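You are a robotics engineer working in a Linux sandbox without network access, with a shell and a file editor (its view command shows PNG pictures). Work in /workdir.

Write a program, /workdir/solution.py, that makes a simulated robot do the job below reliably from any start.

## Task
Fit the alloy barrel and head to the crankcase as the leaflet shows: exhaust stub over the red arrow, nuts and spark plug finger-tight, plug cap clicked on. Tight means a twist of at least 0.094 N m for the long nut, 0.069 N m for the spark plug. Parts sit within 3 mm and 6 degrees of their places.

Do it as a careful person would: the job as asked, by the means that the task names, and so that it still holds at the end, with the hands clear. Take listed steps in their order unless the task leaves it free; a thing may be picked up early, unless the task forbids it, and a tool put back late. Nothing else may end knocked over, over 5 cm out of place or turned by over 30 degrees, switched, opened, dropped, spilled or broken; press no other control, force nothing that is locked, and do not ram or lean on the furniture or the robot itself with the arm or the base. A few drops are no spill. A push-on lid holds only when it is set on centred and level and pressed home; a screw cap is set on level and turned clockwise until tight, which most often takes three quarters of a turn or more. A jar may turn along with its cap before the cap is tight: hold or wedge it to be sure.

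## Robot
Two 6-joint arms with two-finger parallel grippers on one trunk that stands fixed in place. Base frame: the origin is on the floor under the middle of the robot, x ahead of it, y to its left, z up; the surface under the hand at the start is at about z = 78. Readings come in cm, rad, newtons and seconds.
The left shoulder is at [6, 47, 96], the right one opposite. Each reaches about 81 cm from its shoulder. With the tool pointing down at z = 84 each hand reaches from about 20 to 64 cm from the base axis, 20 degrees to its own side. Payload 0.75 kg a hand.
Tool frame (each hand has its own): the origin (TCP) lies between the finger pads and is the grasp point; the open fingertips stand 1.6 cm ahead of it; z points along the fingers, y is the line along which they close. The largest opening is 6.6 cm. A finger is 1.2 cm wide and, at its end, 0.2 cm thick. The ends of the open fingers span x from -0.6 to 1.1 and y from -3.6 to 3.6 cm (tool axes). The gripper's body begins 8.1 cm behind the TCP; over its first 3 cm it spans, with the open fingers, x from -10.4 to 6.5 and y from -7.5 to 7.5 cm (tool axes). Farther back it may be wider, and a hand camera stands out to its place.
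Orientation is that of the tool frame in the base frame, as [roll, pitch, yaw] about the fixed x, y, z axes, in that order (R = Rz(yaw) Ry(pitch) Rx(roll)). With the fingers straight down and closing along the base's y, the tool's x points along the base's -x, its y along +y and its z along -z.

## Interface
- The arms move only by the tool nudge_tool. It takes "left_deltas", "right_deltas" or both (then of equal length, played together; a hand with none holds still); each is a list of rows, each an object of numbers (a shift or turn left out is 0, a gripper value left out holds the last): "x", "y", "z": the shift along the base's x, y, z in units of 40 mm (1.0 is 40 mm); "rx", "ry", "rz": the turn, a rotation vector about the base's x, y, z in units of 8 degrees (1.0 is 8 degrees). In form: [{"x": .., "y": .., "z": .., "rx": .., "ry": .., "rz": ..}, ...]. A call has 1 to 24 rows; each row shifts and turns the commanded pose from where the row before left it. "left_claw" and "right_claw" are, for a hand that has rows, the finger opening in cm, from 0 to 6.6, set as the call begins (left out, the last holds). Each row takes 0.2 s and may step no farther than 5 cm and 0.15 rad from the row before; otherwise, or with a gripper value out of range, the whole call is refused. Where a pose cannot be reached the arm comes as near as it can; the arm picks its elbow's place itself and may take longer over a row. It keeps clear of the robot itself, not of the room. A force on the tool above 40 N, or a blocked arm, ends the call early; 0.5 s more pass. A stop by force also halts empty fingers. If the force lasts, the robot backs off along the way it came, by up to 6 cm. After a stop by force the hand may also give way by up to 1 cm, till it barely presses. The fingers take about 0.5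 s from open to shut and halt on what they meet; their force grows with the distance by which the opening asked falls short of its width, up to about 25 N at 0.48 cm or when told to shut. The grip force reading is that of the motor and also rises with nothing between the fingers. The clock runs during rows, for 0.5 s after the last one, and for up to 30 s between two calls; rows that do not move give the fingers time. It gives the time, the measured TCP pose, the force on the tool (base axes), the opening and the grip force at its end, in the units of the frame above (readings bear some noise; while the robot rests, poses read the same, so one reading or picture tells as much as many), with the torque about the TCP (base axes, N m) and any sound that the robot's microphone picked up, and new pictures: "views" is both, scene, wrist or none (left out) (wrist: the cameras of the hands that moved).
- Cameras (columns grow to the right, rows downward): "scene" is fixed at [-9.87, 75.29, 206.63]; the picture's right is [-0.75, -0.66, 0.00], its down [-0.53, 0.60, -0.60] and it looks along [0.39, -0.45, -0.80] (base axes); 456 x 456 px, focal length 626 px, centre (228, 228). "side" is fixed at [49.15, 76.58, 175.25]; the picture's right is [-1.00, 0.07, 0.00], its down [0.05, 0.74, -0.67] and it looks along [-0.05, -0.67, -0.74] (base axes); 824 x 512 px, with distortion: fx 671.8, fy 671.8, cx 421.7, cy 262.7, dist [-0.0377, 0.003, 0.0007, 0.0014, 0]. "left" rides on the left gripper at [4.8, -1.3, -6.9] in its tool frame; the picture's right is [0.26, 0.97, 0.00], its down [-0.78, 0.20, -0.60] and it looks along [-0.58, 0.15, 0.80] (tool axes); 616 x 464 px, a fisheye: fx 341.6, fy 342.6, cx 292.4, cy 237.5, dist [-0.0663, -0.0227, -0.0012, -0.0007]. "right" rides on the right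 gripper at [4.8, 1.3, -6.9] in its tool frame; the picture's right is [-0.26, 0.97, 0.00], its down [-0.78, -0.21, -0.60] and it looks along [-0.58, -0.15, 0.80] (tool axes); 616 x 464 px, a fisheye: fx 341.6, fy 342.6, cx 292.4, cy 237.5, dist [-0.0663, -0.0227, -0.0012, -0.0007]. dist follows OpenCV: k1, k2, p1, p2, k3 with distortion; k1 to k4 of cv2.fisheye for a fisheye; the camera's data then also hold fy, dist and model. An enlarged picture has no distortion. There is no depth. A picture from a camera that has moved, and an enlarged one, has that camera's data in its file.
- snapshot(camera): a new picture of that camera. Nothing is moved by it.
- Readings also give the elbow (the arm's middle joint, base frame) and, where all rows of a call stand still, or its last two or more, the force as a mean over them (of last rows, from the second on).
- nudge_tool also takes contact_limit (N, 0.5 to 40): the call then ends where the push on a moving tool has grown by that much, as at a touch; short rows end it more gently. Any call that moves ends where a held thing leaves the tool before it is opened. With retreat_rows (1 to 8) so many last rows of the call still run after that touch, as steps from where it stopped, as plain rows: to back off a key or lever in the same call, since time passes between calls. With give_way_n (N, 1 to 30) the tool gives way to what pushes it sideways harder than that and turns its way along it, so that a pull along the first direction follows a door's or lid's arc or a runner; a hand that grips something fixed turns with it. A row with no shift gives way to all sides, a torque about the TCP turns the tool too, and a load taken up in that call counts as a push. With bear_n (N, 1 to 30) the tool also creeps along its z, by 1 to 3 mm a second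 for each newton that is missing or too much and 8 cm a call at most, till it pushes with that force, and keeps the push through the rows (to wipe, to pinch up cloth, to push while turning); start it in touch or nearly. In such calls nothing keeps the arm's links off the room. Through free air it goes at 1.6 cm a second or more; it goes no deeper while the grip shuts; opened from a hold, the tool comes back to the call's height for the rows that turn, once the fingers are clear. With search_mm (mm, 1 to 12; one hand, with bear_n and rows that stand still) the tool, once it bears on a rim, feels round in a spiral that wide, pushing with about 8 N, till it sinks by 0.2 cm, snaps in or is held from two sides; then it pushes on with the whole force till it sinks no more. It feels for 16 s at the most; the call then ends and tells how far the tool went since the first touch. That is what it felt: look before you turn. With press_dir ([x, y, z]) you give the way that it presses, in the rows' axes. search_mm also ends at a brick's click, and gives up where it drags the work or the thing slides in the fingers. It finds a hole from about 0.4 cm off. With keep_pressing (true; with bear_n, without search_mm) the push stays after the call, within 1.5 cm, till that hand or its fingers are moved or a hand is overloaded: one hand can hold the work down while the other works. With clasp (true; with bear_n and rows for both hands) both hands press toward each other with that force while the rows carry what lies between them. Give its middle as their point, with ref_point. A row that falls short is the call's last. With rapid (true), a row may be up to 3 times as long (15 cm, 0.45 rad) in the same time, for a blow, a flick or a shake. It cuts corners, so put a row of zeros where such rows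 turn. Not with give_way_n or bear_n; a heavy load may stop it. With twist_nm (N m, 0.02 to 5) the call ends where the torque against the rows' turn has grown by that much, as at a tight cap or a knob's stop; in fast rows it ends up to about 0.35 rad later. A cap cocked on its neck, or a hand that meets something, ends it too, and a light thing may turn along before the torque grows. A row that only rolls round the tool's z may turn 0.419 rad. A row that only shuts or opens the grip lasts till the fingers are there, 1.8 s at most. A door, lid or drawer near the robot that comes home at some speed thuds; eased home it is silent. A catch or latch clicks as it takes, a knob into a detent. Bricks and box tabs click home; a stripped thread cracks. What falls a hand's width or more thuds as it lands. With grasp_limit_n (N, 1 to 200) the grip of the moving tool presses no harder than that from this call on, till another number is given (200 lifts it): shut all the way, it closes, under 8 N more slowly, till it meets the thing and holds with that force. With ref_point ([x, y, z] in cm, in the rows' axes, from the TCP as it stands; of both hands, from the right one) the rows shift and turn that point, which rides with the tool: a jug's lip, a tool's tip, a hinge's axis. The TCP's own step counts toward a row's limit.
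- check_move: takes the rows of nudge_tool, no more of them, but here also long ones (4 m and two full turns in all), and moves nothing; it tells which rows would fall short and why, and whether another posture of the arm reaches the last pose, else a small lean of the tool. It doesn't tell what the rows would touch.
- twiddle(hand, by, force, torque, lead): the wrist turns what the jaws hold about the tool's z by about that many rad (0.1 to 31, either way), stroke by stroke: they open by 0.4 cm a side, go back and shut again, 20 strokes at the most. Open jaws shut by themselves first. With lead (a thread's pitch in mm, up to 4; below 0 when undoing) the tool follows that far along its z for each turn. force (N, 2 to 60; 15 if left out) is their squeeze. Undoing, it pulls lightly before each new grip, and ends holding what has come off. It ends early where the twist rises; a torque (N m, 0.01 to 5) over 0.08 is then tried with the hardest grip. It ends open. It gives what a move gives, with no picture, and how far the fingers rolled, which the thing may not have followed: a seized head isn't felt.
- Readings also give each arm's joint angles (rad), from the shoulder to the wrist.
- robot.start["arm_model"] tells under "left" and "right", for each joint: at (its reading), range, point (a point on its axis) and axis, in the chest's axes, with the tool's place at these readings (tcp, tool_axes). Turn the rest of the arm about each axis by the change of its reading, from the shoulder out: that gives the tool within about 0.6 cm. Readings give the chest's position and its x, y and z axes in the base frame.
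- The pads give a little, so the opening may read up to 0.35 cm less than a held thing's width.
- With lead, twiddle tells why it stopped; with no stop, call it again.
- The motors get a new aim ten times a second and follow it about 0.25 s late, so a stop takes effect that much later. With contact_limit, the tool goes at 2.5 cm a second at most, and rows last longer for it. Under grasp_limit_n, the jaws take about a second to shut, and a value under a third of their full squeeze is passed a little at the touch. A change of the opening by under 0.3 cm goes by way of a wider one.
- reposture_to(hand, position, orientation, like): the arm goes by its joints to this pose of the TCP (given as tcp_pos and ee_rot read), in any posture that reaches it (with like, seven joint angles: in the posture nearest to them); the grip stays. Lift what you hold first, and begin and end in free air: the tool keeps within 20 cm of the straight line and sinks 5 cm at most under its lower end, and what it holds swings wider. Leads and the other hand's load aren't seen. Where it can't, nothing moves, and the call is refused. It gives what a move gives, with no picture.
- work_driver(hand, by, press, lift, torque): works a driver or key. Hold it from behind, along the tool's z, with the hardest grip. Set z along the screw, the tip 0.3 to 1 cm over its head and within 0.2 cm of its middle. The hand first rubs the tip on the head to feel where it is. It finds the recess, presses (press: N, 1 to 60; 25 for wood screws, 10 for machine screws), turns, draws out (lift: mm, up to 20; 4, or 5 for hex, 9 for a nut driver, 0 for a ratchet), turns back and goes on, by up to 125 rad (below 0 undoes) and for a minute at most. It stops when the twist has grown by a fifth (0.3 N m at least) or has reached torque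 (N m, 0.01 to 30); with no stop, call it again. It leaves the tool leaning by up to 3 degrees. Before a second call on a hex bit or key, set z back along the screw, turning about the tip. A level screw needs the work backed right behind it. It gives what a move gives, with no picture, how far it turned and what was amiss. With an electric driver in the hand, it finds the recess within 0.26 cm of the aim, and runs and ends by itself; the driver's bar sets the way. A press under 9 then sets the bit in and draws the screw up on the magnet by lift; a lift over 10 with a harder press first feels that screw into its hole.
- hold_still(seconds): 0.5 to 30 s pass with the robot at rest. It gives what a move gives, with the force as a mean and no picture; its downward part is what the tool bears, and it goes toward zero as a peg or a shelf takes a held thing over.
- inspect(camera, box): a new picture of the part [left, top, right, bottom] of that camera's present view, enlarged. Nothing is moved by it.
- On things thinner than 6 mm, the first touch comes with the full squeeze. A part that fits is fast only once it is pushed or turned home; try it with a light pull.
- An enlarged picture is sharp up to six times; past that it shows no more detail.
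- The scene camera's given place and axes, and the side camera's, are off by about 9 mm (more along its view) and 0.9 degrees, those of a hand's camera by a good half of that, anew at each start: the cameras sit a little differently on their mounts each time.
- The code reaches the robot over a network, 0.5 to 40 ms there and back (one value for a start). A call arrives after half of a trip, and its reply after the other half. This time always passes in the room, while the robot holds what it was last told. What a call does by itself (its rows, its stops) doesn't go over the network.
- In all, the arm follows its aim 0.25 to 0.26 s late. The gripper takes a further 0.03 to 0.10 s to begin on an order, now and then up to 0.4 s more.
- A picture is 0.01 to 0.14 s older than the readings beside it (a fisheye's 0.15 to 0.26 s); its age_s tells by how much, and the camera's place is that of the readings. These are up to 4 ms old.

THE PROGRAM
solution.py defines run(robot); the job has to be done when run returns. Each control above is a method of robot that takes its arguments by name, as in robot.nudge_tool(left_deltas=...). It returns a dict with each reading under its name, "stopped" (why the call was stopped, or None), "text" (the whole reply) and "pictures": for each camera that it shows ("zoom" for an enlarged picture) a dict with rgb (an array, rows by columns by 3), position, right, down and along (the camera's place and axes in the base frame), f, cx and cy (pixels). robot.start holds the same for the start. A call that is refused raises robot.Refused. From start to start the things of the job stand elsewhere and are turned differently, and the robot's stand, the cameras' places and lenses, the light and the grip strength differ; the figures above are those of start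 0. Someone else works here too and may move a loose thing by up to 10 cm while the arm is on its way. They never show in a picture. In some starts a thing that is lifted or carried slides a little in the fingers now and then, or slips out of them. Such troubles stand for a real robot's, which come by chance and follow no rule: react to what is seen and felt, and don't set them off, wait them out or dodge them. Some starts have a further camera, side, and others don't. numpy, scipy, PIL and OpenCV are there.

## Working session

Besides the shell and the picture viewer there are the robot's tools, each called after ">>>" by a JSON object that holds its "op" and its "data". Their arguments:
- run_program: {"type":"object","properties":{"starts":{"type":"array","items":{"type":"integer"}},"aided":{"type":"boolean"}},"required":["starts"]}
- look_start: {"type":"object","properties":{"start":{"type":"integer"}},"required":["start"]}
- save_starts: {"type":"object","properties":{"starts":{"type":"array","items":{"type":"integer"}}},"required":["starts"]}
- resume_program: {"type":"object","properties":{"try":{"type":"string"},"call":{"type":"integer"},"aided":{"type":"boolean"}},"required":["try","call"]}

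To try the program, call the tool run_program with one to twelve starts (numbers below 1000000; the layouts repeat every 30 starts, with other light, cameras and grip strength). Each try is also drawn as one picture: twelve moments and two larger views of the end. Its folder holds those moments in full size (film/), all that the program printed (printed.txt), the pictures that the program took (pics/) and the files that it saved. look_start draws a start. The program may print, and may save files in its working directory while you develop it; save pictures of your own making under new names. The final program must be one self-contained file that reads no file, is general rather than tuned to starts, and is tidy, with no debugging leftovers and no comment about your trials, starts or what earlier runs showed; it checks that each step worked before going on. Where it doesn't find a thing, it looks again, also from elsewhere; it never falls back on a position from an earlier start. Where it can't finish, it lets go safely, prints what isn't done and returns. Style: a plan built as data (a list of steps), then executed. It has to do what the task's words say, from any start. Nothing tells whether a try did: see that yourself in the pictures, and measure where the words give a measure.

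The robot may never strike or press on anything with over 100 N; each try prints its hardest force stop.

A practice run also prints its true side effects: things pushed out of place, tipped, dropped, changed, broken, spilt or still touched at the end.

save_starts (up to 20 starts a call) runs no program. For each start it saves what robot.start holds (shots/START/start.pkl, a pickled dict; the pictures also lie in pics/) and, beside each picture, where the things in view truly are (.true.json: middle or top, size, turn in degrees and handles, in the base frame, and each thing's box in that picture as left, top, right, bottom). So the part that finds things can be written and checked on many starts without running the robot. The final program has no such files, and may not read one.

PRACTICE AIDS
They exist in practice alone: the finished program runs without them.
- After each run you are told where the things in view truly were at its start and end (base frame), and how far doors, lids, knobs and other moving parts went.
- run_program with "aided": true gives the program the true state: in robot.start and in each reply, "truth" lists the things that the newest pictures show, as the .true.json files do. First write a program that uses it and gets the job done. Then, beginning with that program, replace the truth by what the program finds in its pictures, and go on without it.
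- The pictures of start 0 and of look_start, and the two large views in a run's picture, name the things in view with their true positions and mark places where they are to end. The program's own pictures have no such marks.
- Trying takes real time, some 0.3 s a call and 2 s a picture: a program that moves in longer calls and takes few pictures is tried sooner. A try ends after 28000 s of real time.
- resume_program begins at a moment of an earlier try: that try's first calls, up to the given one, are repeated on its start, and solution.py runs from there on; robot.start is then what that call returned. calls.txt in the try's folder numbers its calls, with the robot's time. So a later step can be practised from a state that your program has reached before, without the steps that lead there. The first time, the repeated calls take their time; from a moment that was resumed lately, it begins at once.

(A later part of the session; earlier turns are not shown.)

```bash
cd /workdir && cat src/g_scene.py src/h_recognise.py
```

```text
# ---------------------------------------------------------------- the scene, and ways through it

TRANSIT = 2.0           # room kept on the way from one place to another
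SAFE_HEIGHT = 102.0     # what the hand keeps above while the scene is unknown


class Thing:
    """A thing of the job. Its pose is None while unknown, and follows that of its carrier."""

    def __init__(self, kind, pose=None):
        self.kind = kind
        self.carrier = None     # what it is mounted on
        self.place = pose       # its pose on the carrier, or else in the base frame
        self.last = None        # where it was before it went missing
        self.seat = None        # the seat that it is meant for
        self.misses = []        # the tool's poses in failed tries to take it

    @property
    def pose(self):
        if self.carrier is None:
            return self.place
        return None if self.carrier.pose is None else self.carrier.pose @ self.place

    @pose.setter
    def pose(self, pose):
        self.place = pose if self.carrier is None else inv(self.carrier.pose) @ pose

    def rest_on(self, carrier):
        pose, self.carrier = self.pose, carrier
        self.pose = pose

    def middle(self):
        return apply(self.pose, self.kind.middle)

    def lose(self):
        if self.pose is not None:
            self.last, self.carrier, self.place = self.middle(), None, None


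class Scene:
    """Where things are, and how an arm gets about between them."""

    def __init__(self, arms):
        self.arms = arms
        self.board, self.engine = Thing(WORKPLACE), Thing(CRANKCASE)
        self.parts = [Thing(kind) for kind in PARTS]
        self.surveyed = False
        self.chance = np.random.default_rng(0)

    def standing(self, *but):
        """The known things that are in no hand, but for these."""
        skip = list(but) + [arm.held for arm in self.arms]
        return [thing for thing in [self.board, self.engine] + self.parts
                if thing.pose is not None and thing not in skip]

    def mounted(self):
        return [part for part in self.parts if part.carrier is not None]

    def assembly(self, thing, riders):
        """A thing with others that are on it, as one kind of thing, which fits less exactly."""
        shape = Shape(1.0).add(thing.kind.shape, np.eye(4))
        for rider in riders:
            shape.add(rider.kind.shape, inv(thing.pose) @ rider.pose)
        kind = Kind(thing.kind.name, shape)
        kind.fair = 0.5
        return kind

    def on_board(self, points):
        """Points in the board's frame."""
        return apply(inv(self.board.pose), points)

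    def pegs(self):
        """The corners of the pegs and blocks that stand on the board."""
        return apply(self.board.pose, np.concatenate(FIXTURES.solids[:len(PEGS + RISERS)]))

    def nearest_arms(self, point):
        return sorted(self.arms, key=lambda arm: norm(point - arm.shoulder) + 5 * arm.outward)

    def inside_board(self, point):
        """How far a point lies inside the board's rim; negative beside it."""
        return (BOARD_HALF - np.abs(self.on_board(point)[:2])).min()

    def engine_tops(self, kind):
        """The levels high up on the engine on which a thing may come to lie."""
        tops = [apply(part.pose, 2 * part.kind.middle)[2] for part in self.mounted() if part.kind.weight]
        return [self.engine.pose[2, 3] + (STUD_TOP if kind.radius > 2 else 19.0)] + tops

    def levels(self, kind, point):
        """The levels on which a thing near a point may rest."""
        if self.board.pose is None:
            return [BOARD_TOP]
        if point[2] > BOARD_TOP + DECK + 1:
            return self.engine_tops(kind)
        inside = self.inside_board(point)
        levels = [BOARD_TOP] * int(inside > -kind.size) + [TABLE] * int(inside < 2.5 - kind.foot)
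        if self.engine.pose is not None and norm((point - self.engine.middle())[:2]) < 11:
            levels.append(BOARD_TOP + PLATE_TOP)
        return levels + [BOARD_TOP + RISER_HEIGHT] * int(kind in GASKETS)

    def settled(self, kind, pose):
        """The exact pose of a thing that rests flat at about this pose; the same pose if it leans."""
        middle, up = apply(pose, kind.middle), pose[:3, 2]
        for rest, level in itertools.product(kind.rests, (TABLE, BOARD_TOP, BOARD_TOP + RISER_HEIGHT)):
            height = level + apply(rest, kind.middle)[2]
            if abs(middle[2] - height) < 0.3 and abs(tilt_of(pose) - tilt_of(rest)) * kind.radius < 0.15:
                yaw = math.atan2(up[0], -up[1]) if tilt_of(rest) > 1 else yaw_of(pose)
                return flat(*middle[:2], level, yaw) @ rest
        return pose

    def clearance(self, arm, q, opening=None, load=None, things=None):
        """The least gap between the things and an arm with its load (points in the tool's frame)."""
        links = [arm.stand() @ pose for pose in link_poses(q + arm.errors[:6])]
        balls = hand_balls(round(arm.opening if opening is None else opening, 1), arm.outward)
        if load is not None:
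            balls = np.r_[balls, at_height(load, 0)]
        forearm = np.linspace(links[2][:3, 3], links[3][:3, 3], 10)
        points = np.r_[apply(links[-1], balls[:, :3]), forearm]
        radii = np.r_[balls[:, 3], np.full(len(forearm), 4.0)]
        least = 2 * TRANSIT if self.surveyed else (points[:, 2] - radii).min() - SAFE_HEIGHT
        for thing in self.standing() if things is None else things:
            local = apply(inv(thing.pose), points)
            near = norm(local - thing.kind.middle, axis=1) - radii < thing.kind.size + least + 0.3
            if near.any():
                least = min(least, (thing.kind.bulk.gap(local[near]) - radii[near]).min())
        return least

    def might_fit(self, arm, tools, openings, things):
        """A quick test of which tool poses leave the hand clear of the things."""
        balls = np.array([hand_balls(round(opening, 1), arm.outward)[:70] for opening in openings]).reshape(-1, 70, 4)
        points = (balls[..., :3] @ tools[:, :3, :3].transpose(0, 2, 1) + tools[:, None, :3, 3]).reshape(-1, 3)
        radii, hit = balls[..., 3].ravel(), np.zeros(len(points), bool)
        for thing in things:
            local = apply(inv(thing.pose), points)
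            near = norm(local - thing.kind.middle, axis=1) - radii < thing.kind.size + 1
            hit[near] |= thing.kind.bulk.gap(local[near]) < radii[near]
        return ~hit.reshape(-1, 70).any(axis=1)

    def reach(self, arm, pose, rise, opening, things, load=None):
        """The joint angles for a pose that the tool can come straight down to from rise higher."""
        q, above = arm.solve(pose), arm.solve(shift(0, 0, rise) @ pose)
        if q is None or above is None or np.abs(q - above).max() > 1:
            return None
        if self.clearance(arm, q, opening, None, things) < 0.0:
            return None
        path = arm.line(pose, shift(0, 0, rise) @ pose)
        free = path and all(self.clearance(arm, step, opening, load, things) > 0.15 for step in path)
        return q if free else None

    def home(self, arm):
        return arm.solve(arm.leaning([30, 34 * arm.outward, 113], 5 * DEG))

    def waypoints(self, arm, goal):
        """Postures by way of which an arm might get to a goal: raised, drawn in, swung aside, at random,
        and with the hand tucked in to spare the shoulder."""
        nodes = [arm.q, goal]
        for q in np.linspace(arm.q, goal, 4):
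            nodes += [q + [0, -up, 0, 0, up, 0] for up in (0.07, 0.15, 0.27, 0.42, 0.6)]
            nodes += [q + [0, -up - 0.2, 0.35, 0, up - 0.15, 0] for up in (0.0, 0.2)]
            nodes.append(np.r_[q[0], self.home(arm)[1:5], q[5]])
            nodes += list(q + self.chance.normal([0, -0.25, 0, 0, 0.1, 0], 0.2, (4, 6)))
        for q, aside, up in itertools.product((arm.q, goal), (-0.1, 0.1), (0.04, 0.3)):
            nodes.append(q + [aside, -up, 0.05, 0, up - 0.05, 0])
        if arm.burden(arm.q) > HEAVY:
            swing, shoulder, elbow, *wrist = arm.q
            for aside in (0, 0.15, -0.15, -0.3, -0.5, -0.7):
                nodes.append([swing + aside, shoulder, elbow, *wrist])
                nodes += [[swing + aside, shoulder - up, elbow + down + up, 0, HIGHEST[4], wrist[2]]
                          for up, down in ((0, -0.2), (0, 0), (0, 0.2), (0.2, -0.1), (0.4, -0.1))]
        return np.r_[nodes[:2], np.clip(nodes[2:], np.minimum(LOWEST, arm.q), HIGHEST)]

    def way(self, arm, goal, room):
        """A short way to a posture that soon gains this room, keeps a load over the table and does
        not raise a heavily laden shoulder; None if there is none."""
        load, nodes = arm.load(), self.waypoints(arm, goal)
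        places = np.array([arm.tool(q)[:3, 3] for q in nodes])
        levers = np.array([50, 50, 40, 20, 20, 10])
        ends = [(q, self.clearance(arm, q, load=load) - 0.15) for q in nodes[:2]]

        def needed(q):
            return min([room] + [gap + 0.025 * room ** 2 * norm((q - end) * levers) for end, gap in ends])

        @functools.lru_cache(None)
        def free(i, j):
            steps = np.linspace(nodes[i], nodes[j], int(norm((nodes[i] - nodes[j]) * levers) / 1.5) + 2)
            return all(self.clearance(arm, q, load=load) >= needed(q) for q in self.chance.permutation(steps))

        costs = norm(places - places[:, None], axis=2) + 4 * norm(nodes - nodes[:, None], axis=2) + 2
        if arm.held:
            costs[:, self.on_board(places)[:, 0] < -BOARD_HALF[0]] += 100
            excess = np.maximum([arm.burden(q) - HEAVY for q in nodes], 0)
            costs += 400 * np.maximum(nodes[:, 1:2] - nodes[:, 1], 0) * np.maximum.outer(excess, excess) ** 2
        while True:
            lengths, before = dijkstra(costs, indices=0, return_predecessors=True)
            if not np.isfinite(lengths[1]):
                return None
            way = [1]
            while way[0] != 0:
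                way.insert(0, before[way[0]])
            blocked = next((edge for edge in zip(way, way[1:]) if not free(*edge)), None)
            if blocked is None:
                return nodes[way[1:]]
            costs[blocked] = costs[blocked[::-1]] = np.inf

    def route(self, arm, goal):
        for room in (TRANSIT, 0.7 * TRANSIT, 0.4 * TRANSIT, 0.15 * TRANSIT):
            way = self.way(arm, goal, room)
            if way is not None:
                return way
        raise Setback(f"the {arm.side} arm finds no free way")

    def back_off(self, arm):
        """Raises a hand till it is clear of everything, with its load."""
        for _ in range(8):
            if self.clearance(arm, arm.q, load=arm.load()) > 0.6:
                break
            arm.hoist(2.0)

    def park(self, arm):
        if np.abs(arm.q - self.home(arm)).max() > 0.2:
            arm.follow(self.route(arm, self.home(arm)))

    def go(self, arm, goal):
        """Takes an arm to a posture, once the other one is out of the way."""
        if goal is None:
            raise Setback(f"the {arm.side} arm cannot reach far enough")
        for other in self.arms:
            if other is not arm:
                self.park(other)
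        arm.follow(self.route(arm, goal), 12.0 if arm.held else 16.0)
# ---------------------------------------------------------------- recognising things in a picture

PLAIN_WOOD = np.array([0.1, 0.22, 4.9])
COLOURS = {             # ranges of red over green, green over blue and brightness, against the wood's
    "wood": ((-0.06, 0.06), (-0.09, 0.09), (-0.7, 0.5)),
    "brass": ((-0.08, 0.16), (0.12, 1.2), (-1.3, 1)),
    "copper": ((0.1, 0.45), (-0.04, 0.35), (-1, 1)),
    "red": ((0.42, 2), (-0.4, 0.1), (-2.5, 1)),
    "green": ((-1, -0.3), (-0.1, 0.25), (-1, 1)),
    "blue": ((-0.8, -0.25), (-0.75, -0.36), (-1.5, 1)),
    "metal": ((-0.24, -0.06), (-0.38, -0.13), (-1.2, 1)),
}


def tints(view):
    """For each pixel, the logarithms of red over green, green over blue, and green."""
    red, green, blue = np.log(cv2.GaussianBlur(view.rgb.astype(np.float32), (0, 0), 1.2) + 8).T
    return np.array([red - green, green - blue, green]).T


def wood_tint(view):
    """The tint that a camera gives to the board."""
    seen, tint = tints(view)[::3, ::3].reshape(-1, 3), PLAIN_WOOD
    for width in (0.11, 0.08, 0.05):
        near = (norm((seen - tint) * [1, 1, 0.12], axis=1) < width) & (seen[:, :2].sum(axis=1) > 0.14)
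        if near.sum() > 300:
            tint = np.median(seen[near], axis=0)
    return tint


def coloured(view, wood, colour):
    low, high = np.transpose(COLOURS[colour]) + wood
    return cv2.inRange(tints(view), low, high) > 0


def covered(view, solids):
    """The pixels on which these convex solids (lists of corners) lie."""
    mask, back = np.zeros(view.rgb.shape[:2], np.uint8), inv(view.pose)
    for corners in solids:
        pairs = (corners[:, None] + corners).reshape(-1, 3) / 2
        ahead = pairs[apply(back, pairs)[:, 2] > 1]
        if len(ahead) > 2:
            cv2.fillConvexPoly(mask, cv2.convexHull(view.project(ahead).astype(np.int32)), 1)
    return mask > 0


def level_grid(low, high, step, z):
    x, y = np.meshgrid(np.arange(low[0], high[0], step), np.arange(low[1], high[1], step), indexing="ij")
    return np.dstack([x, y, np.full_like(x, z)])


def from_above(view, mask, grid):
    """A mask of the picture, laid on a level grid of points."""
    return cv2.remap(mask.astype(np.float32), view.project(grid).astype(np.float32), None, cv2.INTER_LINEAR)


def find_board(views, woods):
    """The board's pose: the rectangle of its size that holds most wood, then fitted by its edges."""
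    grid = level_grid((10, -80), (90, 80), 0.5, BOARD_TOP)
    wood = np.max([from_above(view, coloured(view, tint, "wood"), grid)
                   for view, tint in zip(views, woods)], axis=0)
    fits = []
    for yaw in np.arange(-8, 9, 2) * DEG:
        corners = apply(flat(40, 75, 0, yaw), at_height(rectangle(*2 * BOARD_HALF), 0))
        stencil = cv2.fillConvexPoly(np.zeros((81, 151), np.float32), corners[:, 1::-1].round().astype(int), 1)
        filled = cv2.filter2D(wood, -1, stencil / stencil.sum(), borderType=cv2.BORDER_CONSTANT)
        best = grid[filled > filled.max() - 0.003].mean(axis=0)
        fits.append((filled.max(), flat(*best, yaw)))
    filled, pose = max(fits, key=lambda fit: fit[0])
    for reach in (1.6, 0.5):
        pose = fit_shape(views, WORKPLACE.shape, pose, doubt(pose, 1, 0.01, 2, 0.005), reach).pose
    return pose if filled > 0.4 else None


def blobs(view, mask, kind, level):
    """Points, at the height of a thing that rests on a level, where a mask has a patch of its size."""
    step, width = (0.2, 0.5) if kind.radius < 2 else (0.5, 0.45 * kind.radius)
    height = level + (1.0 if kind is CRANKCASE else 0.6 * kind.height)
    middle = view.on_level(view.size / 2, height)[0]
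    grid = level_grid(middle - 36, middle + 36, step, height)
    share = cv2.GaussianBlur(from_above(view, mask, grid), (0, 0), width / step)
    span = int(1.5 * min(kind.size, 6) / step) | 1
    peaks = (share > 0.2) & (share == cv2.dilate(share, np.ones((span, span))))
    points = []
    for point in grid[peaks][np.argsort(-share[peaks])]:
        if all(norm(point - other) > 0.8 * kind.size for other in points):
            points.append(point)
    return points


def resting_doubt(kind, pose, slop, settled=True):
    """How well a pose is known when a thing lies flat, or may lean on something."""
    return doubt(pose, 0.5 + slop, (0.5 if settled else 8) + 1.2 * slop, 15 if kind.period or tilt_of(pose) > 0.3 else 0.1,
                 (0.03 if settled else 0.4) + 0.5 * slop, kind.middle)


def merit(fit):
    return fit.share - 3 / (fit.count + 10)


def worth(fit):
    """A fit's merit, and a reward for explaining many edges; for choosing among fits to one picture."""
    return merit(fit) + 0.3 * math.log(fit.count + 1)


def guesses(kind, leaning):
    """Poses, about its foot point, in which a thing might rest flat or lean on something."""
    small = kind.radius < 2
    rests = kind.rests
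    if leaning and small:
        rests = [shift(0, 0, kind.middle[2] * abs(math.cos(tilt)) + 0.6 * math.sin(tilt)) @ turn(EX * tilt)
                 @ shift(-kind.middle) for tilt in np.array([25, 50, 72, 108]) * DEG]
    elif leaning:
        rests = [turn([*axis, 0]) for tilt in (7, 20) for axis in ring(tilt * DEG, 8 if tilt > 10 else 4)]
    for rest in rests:
        period = kind.period if tilt_of(rest) < 0.01 or not small else 2 * np.pi
        for yaw in np.arange(0, period or 0.1, (15 if small or leaning else 10) * DEG):
            yield turn(EZ * yaw) @ rest


def gaps_to(screens, points):
    """How far each point lies outside some placed shapes."""
    return np.min([np.full(len(points), np.inf)]
                  + [shape.gap(apply(inv(pose), points)) for shape, pose in screens], axis=0)


def landed(kind, pose, ray, screens):
    """The pose, moved along a ray to where the thing just touches what bears it."""
    depths = np.arange(-3, 2, 0.1)
    points = (apply(pose, kind.skin) + depths[:, None, None] * ray).reshape(-1, 3)
    free = gaps_to(screens, points).reshape(len(depths), -1).min(axis=1) > 0.32
    return shift(ray * min(depths[:-1][free[:-1] & ~free[1:]], key=abs, default=0)) @ pose


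def polish(view, kind, pose, prior, widths, screens, leaning):
    """Fits a thing within ever narrower bands. A small one that leans is kept in touch with what
    bears it, since a picture tells little of its distance."""
    fit = Fit(pose)
    for width in widths:
        hold = np.zeros(6)
        if leaning and kind.radius < 2:
            ray = unit(apply(fit.pose, kind.middle) - view.pose[:3, 3])
            pose = fit.pose = landed(kind, fit.pose, ray, screens)
            hold = 100 * np.r_[ray @ pose[:3, :3], np.cross(kind.middle, ray @ pose[:3, :3])]
        fit = fit_shape([view], kind.shape, fit.pose, prior + np.outer(hold, hold), width, screens, pose)
    return fit


def recognise(view, kind, point, levels, slop, screens, leaning=False):
    """The best fit of a kind of thing near the line of sight to a point; slop (cm) is how far off
    the camera's pose may put it."""
    pixel, tried = view.project(point), []
    for level, guess in itertools.product(levels, guesses(kind, leaning)):
        anchor = apply(guess, EZ * PLATE_TOP if kind is CRANKCASE else kind.middle)
        pose = shift(view.on_level(pixel, level + anchor[2])[0] - anchor) @ guess
        tried.append(slide_onto(view, kind.shape, pose, 0.6 * kind.size, 0.05 + 0.035 * kind.size,
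                                True, screens))
    widths = 0.2 + 0.06 * kind.size, 0.1 + 0.02 * kind.size
    fits = [polish(view, kind, pose, resting_doubt(kind, pose, slop, not leaning), widths, screens, leaning)
            for pose, _ in sorted(tried, key=lambda entry: -entry[1])[:4 + 2 * len(levels)]]
    return max(fits, key=lambda fit: worth(fit) + 0.5 * np.clip(
        gaps_to(screens, apply(fit.pose, kind.skin)).min() + 0.15 + slop, -0.4, 0))


def refit(view, kind, poses, prior, reach, screens, level=True, leaning=False):
    """The best fit from some likely poses, each as it is and slid by up to reach cm onto edges."""
    fits, widths = [], (0.15 + 0.015 * kind.size * min(reach, 2), 0.1)
    for pose in poses:
        slid, _ = slide_onto(view, kind.shape, pose, reach, 0.04 + 0.01 * kind.size + 0.03 * reach, level, screens)
        for start in [slid] + [pose] * int(apart(pose, slid)[0] > 0.1):
            fits.append(polish(view, kind, start, prior, widths, screens, leaning))
        best = max(fits, key=lambda fit: worth(fit) - 0.3 * apart(fit.pose, poses[0])[1])
        if merit(best) > 0.85 and apart(best.pose, pose)[1] < 0.08:
            break
    return best
```

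```bash
cd /workdir && cat src/d_shapes.py src/e_kinds.py
```

```text
# ---------------------------------------------------------------- shapes of the hand and the parts

TABLE, BOARD_TOP = 78.0, 79.2
BOARD_HALF = np.array([13.5, 31.5])
PEGS = [(-9, y, 0.3, 0.9) for y in (-7.5, -2.5, 2.5, 7.5)] + [(-5, 27.5, 0.6, 1.2), (4.5, 27.5, 1.35, 1.4)]
RISERS = [(-7.8, 14.5), (-7.8, 20.5), (6, 14.2), (6, 19.8)]
RISER_HEIGHT = 0.8
LEAFLET = np.array([[x, y, z] for x, z in ((16, -1.2), (24.4, 25.5), (35, -1.2)) for y in (0, 48)])
FOOT_HALF = np.array([7.46, 6.77])
STUDS = rectangle(2.8, 2.8)
PLATE_TOP, DECK, STUD_TOP = 1.09, 10.75, 20.1


def finger_corners(opening, depth):
    """The four corners of one finger's cross-section, this far behind its tip."""
    inner, outer = 0.106 * depth, min(0.165 + 0.458 * depth, 2.1 + 0.106 * depth)
    back, front = max(-0.15 - 0.369 * depth, -2.8), 0.856 + 0.192 * depth + 0.5 * (depth > 5.5)
    return np.array([[x, opening / 2 + y, TIP - depth] for x in (back, front) for y in (inner, outer)])


def fingers(opening):
    shape = Shape(0.12)
    for mirror in ([1, 1, 1], [1, -1, 1]):
        tip, middle, knee, root = (finger_corners(opening, d) * mirror for d in (0, 4, 5, 7.5))
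        shape.solid(np.r_[tip, knee]).solid(np.r_[knee, root])
        shape.line(tip[0], tip[2]).line(tip[1], tip[3]).line(tip[2], tip[3])
        for k in (0, 3):
            shape.line(tip[k], middle[k])
    return shape


@functools.lru_cache(64)
def hand_balls(opening, outward):
    """Balls (middle, radius) that cover the hand, its body with some room to spare."""
    balls = [[x, y, -10, 2.5] for x in (-1.6, 1.6) for y in np.linspace(-6, 6, 7)]
    balls += [[5.4, -1.4 * outward, -7.8, 2.2], [-8.2, 0, -13, 4.1], [-4.5, 0, -13, 2.6]]
    balls += [[0, 0, z, 4.0] for z in (-13.5, -17, -20)]
    for depth in (0, 0.5, 1, 1.6, 2.3, 3.1, 4, 5, 6, 7, 8.3):
        a, b, c, d = finger_corners(opening, depth)
        count = int(norm(a - c) / 0.9) + 2
        for x, y, z in np.r_[np.linspace(a, c, count), np.linspace(b, d, count)]:
            balls += [[x, y, z, 0.04 * depth], [x, -y, z, 0.04 * depth]]
    return np.array(balls)


def plate(half, corner, z0, z1, bore=None):
    """A square plate with round corners and a hole for each stud."""
    shape = Shape(0.3).loop(rectangle(half, half, corner), z1)
    for stud in STUDS:
        shape.circle(0.39, z1, stud)
    if bore:
        shape.circle(bore, z1)
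    return shape.prism(rectangle(half, half, corner, steps=3), z0, z1)


def gasket_shape(half, corner, bore):
    shape, rim, hole = Shape(0.3), rectangle(half, half, corner, steps=3), ring(bore, 16, start=np.pi / 16)
    shape.edges = plate(half, corner, 0, 0.1, bore).edges
    for k in range(16):
        shape.prism(np.r_[rim[[k - 1, k]], hole[[k - 1, k]]], 0, 0.1)
    return shape


def hexagon(across, z0, z1):
    """A hexagon that rests, and is best held, across y."""
    corners = ring(across / 3 ** 0.5, 6, start=np.pi / 6)
    shape = Shape(0.12).loop(corners, z0).loop(corners, z1).prism(corners, z0, z1)
    for corner in corners:
        shape.line([*corner, z0], [*corner, z1])
    return shape


def fixtures_shape():
    """What stands on and round the parts board, from the middle of the board's top."""
    shape = Shape(1.0)
    for x, y, radius, height in PEGS:
        shape.prism(ring(radius, 6, (x, y)), 0, height)
    for centre in RISERS:
        shape.prism(rectangle(1.9, 0.65, centre=centre), 0, RISER_HEIGHT)
    for xs, ys, top in [((-28, -3), (-73, -53), 13),      # vice
                        ((11, 32), (-65, -42), -0.6),     # rag
                        ((24, 60), (-73, 0), 22)]:        # tins and bottles
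        shape.prism(np.array(list(itertools.product(xs, ys))), -2, top)
    return shape.solid(LEAFLET)


def workplace_shape():
    board, table = rectangle(*BOARD_HALF), rectangle(39, 82, centre=(21, 9))
    return fixtures_shape().loop(board, 0).prism(board, -2, 0).prism(table, -8, TABLE - BOARD_TOP)


def crankcase_shape():
    foot, deck = rectangle(*FOOT_HALF), rectangle(3.9, 3.9, 1.0)
    shape = Shape(0.35).loop(foot, PLATE_TOP).loop(foot, 0.22).prism(foot, 0.22, PLATE_TOP)
    shape.loop(np.array([[1.655, -4.74], [-1.655, -4.74], [0, -6.58]]), PLATE_TOP)
    for bolt in rectangle(6.4, 5.7):
        shape.circle(0.39, 1.37, bolt)
    shape.prism(rectangle(3.5, 4.2), PLATE_TOP, 6.79).prism(rectangle(3.9, 3.9, 1.0, steps=3), 6.79, DECK)
    shape.loop(deck, DECK).loop(deck, 6.79).circle(2.52, DECK)
    shape.cone(1.99, DECK, 1.99, 14.2).prism(ring(1.6, 10), 14.2, 14.9)
    for stud in STUDS:
        shape.cone(0.258, DECK, 0.258, STUD_TOP - 0.18, stud).circle(0.19, STUD_TOP - 0.08, stud)
    for side in (1, -1):
        shaft = Shape(0.2).cone(0.75, 4.8, 0.59, 6.19).circle(0.59, 6.19).prism(ring(1.6, 8), 3, 4.8)
        shape.add(shaft, frame([0, 0, 5.05], side * EX, EZ))
    return shape


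def barrel_shape():
    shape = plate(4.67, 1.55, 7.67, 8.0, bore=2.06)
    for z in 2.87 + 0.718 * np.arange(7):
        shape.add(Shape(0.6).loop(rectangle(4.68, 4.68, 1.55), z + 0.08), np.eye(4))
        shape.prism(rectangle(4.68, 4.68, 1.55, steps=3), z - 0.08, z + 0.08)
    flange = rectangle(3.95, 3.95, 1.1, steps=3)
    shape.loop(flange, 1.38).prism(flange, 1.38, 2.02).prism(ring(3.3, 8), 2, 7.7)
    stub = Shape(0.15).cone(1.34, 5.0, 1.34, 6.89).circle(1.34, 6.89).prism(ring(1.34, 10), 3, 5)
    return shape.prism(ring(2.4, 12), 0, 1.4).add(stub, frame([0, 0, 4.14], -EY, EX))


def head_shape():
    shape = plate(4.695, 1.6, 0, 1.147).loop(rectangle(4.695, 4.695, 1.6), 0)
    shape.cone(1.066, 1.147, 1.066, 1.784).circle(1.066, 1.784).circle(0.53, 1.784)
    fins = [(x, side * 3.145, 1.425) for x in (-1.295, 0, 1.295) for side in (1, -1)]
    fins += [(side * x, 0, half) for x, half in ((2.8, 1.49), (4.347, 3.285)) for side in (1, -1)]
    for x, y, half in fins:
        outline = rectangle(0.116, half, centre=(x, y))
        shape.loop(outline, 2.94).prism(outline, 1.147, 2.94)
    return shape


def nut_shape():
    return hexagon(1.3, 0, 3.0).circle(0.34, 0).circle(0.34, 3.0)


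def plug_shape():
    shape = hexagon(1.6, 1.87, 2.85).cone(0.49, 0, 0.49, 1.25).cone(0.79, 1.25, 0.79, 1.87).circle(0.79, 1.25)
    shape.cone(0.56, 2.85, 0.56, 5.3).circle(0.56, 2.85).cone(0.56, 5.3, 0.45, 5.7).circle(0.45, 5.7)
    return shape.cone(0.28, 5.7, 0.28, 6.3).circle(0.25, 6.38)


def cap_shape():
    shape = Shape(0.12).cone(1.1, 0, 1.1, 0.85).circle(1.1, 0.02).circle(1.1, 0.85)
    shape.cone(1.1, 0.85, 0.95, 1.1).circle(0.95, 1.1).cone(0.95, 1.1, 0.95, 4.0)
    return shape.cone(0.95, 4.0, 0.5, 4.97).circle(0.5, 4.97)
# ---------------------------------------------------------------- kinds of things, and how to hold them

# A way to hold a thing: the tool's pose in its frame, its pose in the shut tool, its width between the
# fingers, their opening on the way, how poor a hold it is, what the hold is good for, and how much
# deeper the fingers go if nothing stops them.
Pinch = collections.namedtuple("Pinch", "pose grip width opening cost use deeper", defaults=[0.0])
TO_DRAG, TO_CARRY, TO_STAND, TO_MOUNT = range(-1, 3)
LYING = turn(EX * np.pi / 2)


def pinches(point, yaws, width, spare, pitches, mount=-1, cost=0.0, depth=0.0, skew=0):
    """The fingers close along y on a point, this deep from their tips, and pitch about that line; the
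    whole is turned by each yaw (degrees). With a pitch up to mount the thing can be mounted. Fingers
    that come askew turn the thing square as they shut."""
    hands = [(pitch, turn(EZ * flip) @ turn(EY * (np.pi + pitch * DEG)) @ shift(EZ * depth - PAD))
             for flip in (0, np.pi) for pitch in pitches]
    places, askew = [turn(EZ * yaw * DEG) @ shift(point) for yaw in yaws], turn(EX * skew * DEG)
    return [Pinch(place @ askew @ hand, inv(place @ hand), width, min(width + 2 * spare, FULL_OPENING),
                  cost + abs(pitch) / 150 + abs(skew) / 15, int(abs(pitch) <= mount) + int(abs(pitch) <= 50))
            for place in places for pitch, hand in hands]


def rod_pinches(width, height, others, steepest=135):
    """Ways to hold a small part: along its axis with the fingertips at a height, or anyhow at others."""
    holds = pinches(EZ * height, (0, 60, 120), width, 0.8, [0], mount=0)
    holds += pinches(EZ * height, (20, 40, 80, 100, 140, 160), width, 0.8, [0], mount=0, cost=0.4)
    styles = [(0.8, 0.4, 0, 0.2), (0.4, 0.15, 0, 1.2), (0.9, 0.3, 25, 0.2), (0.9, 0.3, -25, 0.2),
              (1.1, 0.15, 40, 0.5), (1.1, 0.15, -40, 0.5)]
    for (spare, depth, skew, cost), z, yaw in itertools.product(styles, others, range(0, 180, 15)):
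        holds += pinches(EZ * z, [yaw], width, spare, np.arange(-steepest, steepest + 1, 7.5), depth=depth,
                         skew=skew, cost=cost + 0.2 * (yaw % 60 > 0) + 0.4 * abs(z - others[0]))
    return holds


def nut_pinches():
    """From either end, since both are alike."""
    holds, over = rod_pinches(1.3, 1.7, (1.6, 2.3, 0.9), 90), shift(0, 0, 3.0) @ turn(EX * np.pi)
    return holds + [pinch._replace(pose=over @ pinch.pose) for pinch in holds]


def gasket_pinches(rim, bore):
    """Between two studs' holes, with a finger in the bore. Unless the tips have room to reach below it,
    the hand must stand square on it; else it can only drag it, with both tips in the bore."""
    yaws = [side + aside for side in range(0, 360, 90) for aside in (-15, 15)]
    holds = [pinch._replace(deeper=0.35)
             for pinch in pinches([0, (rim + bore) / 2, 0.02], yaws, rim - bore, 0.55, [0], mount=0, cost=1.0)]
    for pitch in range(-40, 41, 10):
        corner = 0.54 * abs(math.sin(pitch * DEG))
        holds += [pinch._replace(deeper=0.15) for pinch in pinches(
            [0, (rim + bore) / 2, corner - 0.55], yaws, rim - bore, 0.55, [pitch], mount=20)]
        holds += [pinch._replace(use=TO_DRAG, deeper=1.5) for skew in (0, 20, -20) for pinch in pinches(
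            EZ * (corner + 0.3), range(0, 180, 20), 0.0, 0.1, [pitch], skew=skew)]
    return holds


def barrel_pinches():
    """By the wall, with a finger in the bore, which lets a pitched finger in only a little way."""
    holds = pinches([0, 3.82, 6.3], range(0, 360, 90), 3.65, 0.8, (-10, 0, 10), mount=10, depth=0.15)
    for pitch, aside, skew in itertools.product((15, 22, 30, 38, -15, -22, -30, -38), (0, 20, -20), (0, 8, -8)):
        holds += pinches([-pitch / 55, 3.65, 7.0], range(aside, 340, 90), 3.95, 0.7, [pitch], mount=15,
                         cost=0.5 + abs(pitch) / 20 + abs(aside) / 40, skew=skew)
    return holds


def stud_pinches():
    """By the root of a stud, from outside."""
    around = pinches(EZ * (DECK + 1.8), range(0, 180, 15), 0.55, 0.7, (30, -30, 38, -38, 46, -46, 54, -54), depth=1.0)
    return [pinch._replace(pose=shift(*stud, 0) @ pinch.pose, grip=pinch.grip @ shift(*-stud, 0),
                           cost=unit(pinch.pose[:2, 2]) @ unit(stud))
            for stud in STUDS for pinch in around if unit(pinch.pose[:2, 2]) @ unit(stud) < -0.4]


class Kind:
    """A sort of thing: its shape, the turn after which it looks alike, and how it is held and rests.
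    Its bulk is what fingers meet: the shape, and a disc (radius, bottom, top) where it has a rim."""

    def __init__(self, name, shape, period=360, colour=None, holds=(), foot=0.0, lying=None, rim=None, weight=0.0):
        self.name, self.shape, self.period, self.colour = name, shape, period * DEG, colour
        self.holds, self.foot, self.weight = holds, foot, weight
        self.pinches = Pinch(*map(np.array, zip(*holds))) if holds else None     # the holds as arrays
        self.bulk = Shape(1.0).add(shape, np.eye(4))
        if rim:
            self.bulk.prism(ring(rim[0] + 0.1, 20), *rim[1:])
        corners = np.concatenate(shape.solids)
        self.height = corners[:, 2].max()
        self.radius = norm(corners[:, :2], axis=1).max()
        self.fair = 0.58 if self.radius < 2 else 0.7      # the merit of a fit that counts as finding it
        self.middle = EZ * self.height / 2
        self.size = norm(corners - self.middle, axis=1).max()
        self.rests = [np.eye(4)] + ([] if lying is None else [shift(0, 0, lying) @ LYING @ shift(-self.middle)])
        points = np.concatenate(self.bulk.solids + [shape.edges[:, :3]])
        self.skin = points[np.unique(points // 0.8, axis=0, return_index=True)[1]]


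FIXTURES = fixtures_shape()
WORKPLACE = Kind("board", workplace_shape())
CRANKCASE = Kind("crankcase", crankcase_shape(), 360, "blue", stud_pinches())
BASE_GASKET = Kind("base gasket", gasket_shape(3.891, 0.99, 2.551), 90, "green",
                   gasket_pinches(4.85, 2.55), foot=4.9, rim=(4.85, 0, 0.1))
HEAD_GASKET = Kind("copper head gasket", gasket_shape(3.585, 0.8, 2.096), 90, "copper",
                   gasket_pinches(4.55, 2.1), foot=4.6, rim=(4.55, 0, 0.1))
BARREL = Kind("alloy barrel", barrel_shape(), 360, "metal", barrel_pinches(), foot=3.2, rim=(5.65, 1.4, 8.0),
              weight=4.5)
HEAD = Kind("cylinder head", head_shape(), 180, "metal", foot=5.7, rim=(5.65, 0, 1.15), weight=2.8,
            holds=pinches(EZ * 2.05, [90], 5.83, 0.5, range(-40, 41, 10), mount=20, depth=0.15))
NUT = Kind("long nut", nut_shape(), 60, "brass", nut_pinches(), foot=1.5, lying=0.65)
PLUG = Kind("spark plug", plug_shape(), 60, "metal", rod_pinches(1.05, 3.3, (3.6, 4.6)), foot=1.5, lying=0.8)
CAP = Kind("plug cap", cap_shape(), 0, "red", rod_pinches(1.95, 2.4, (2.2, 3.4)), foot=1.8, lying=1.0)
ENGINE = Kind("finished engine", CRANKCASE.shape, rim=(6.2, DECK, 22.0))
GASKETS = [BASE_GASKET, HEAD_GASKET]
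PARTS = GASKETS + [BARREL, HEAD, NUT, NUT, NUT, NUT, PLUG, CAP]
```

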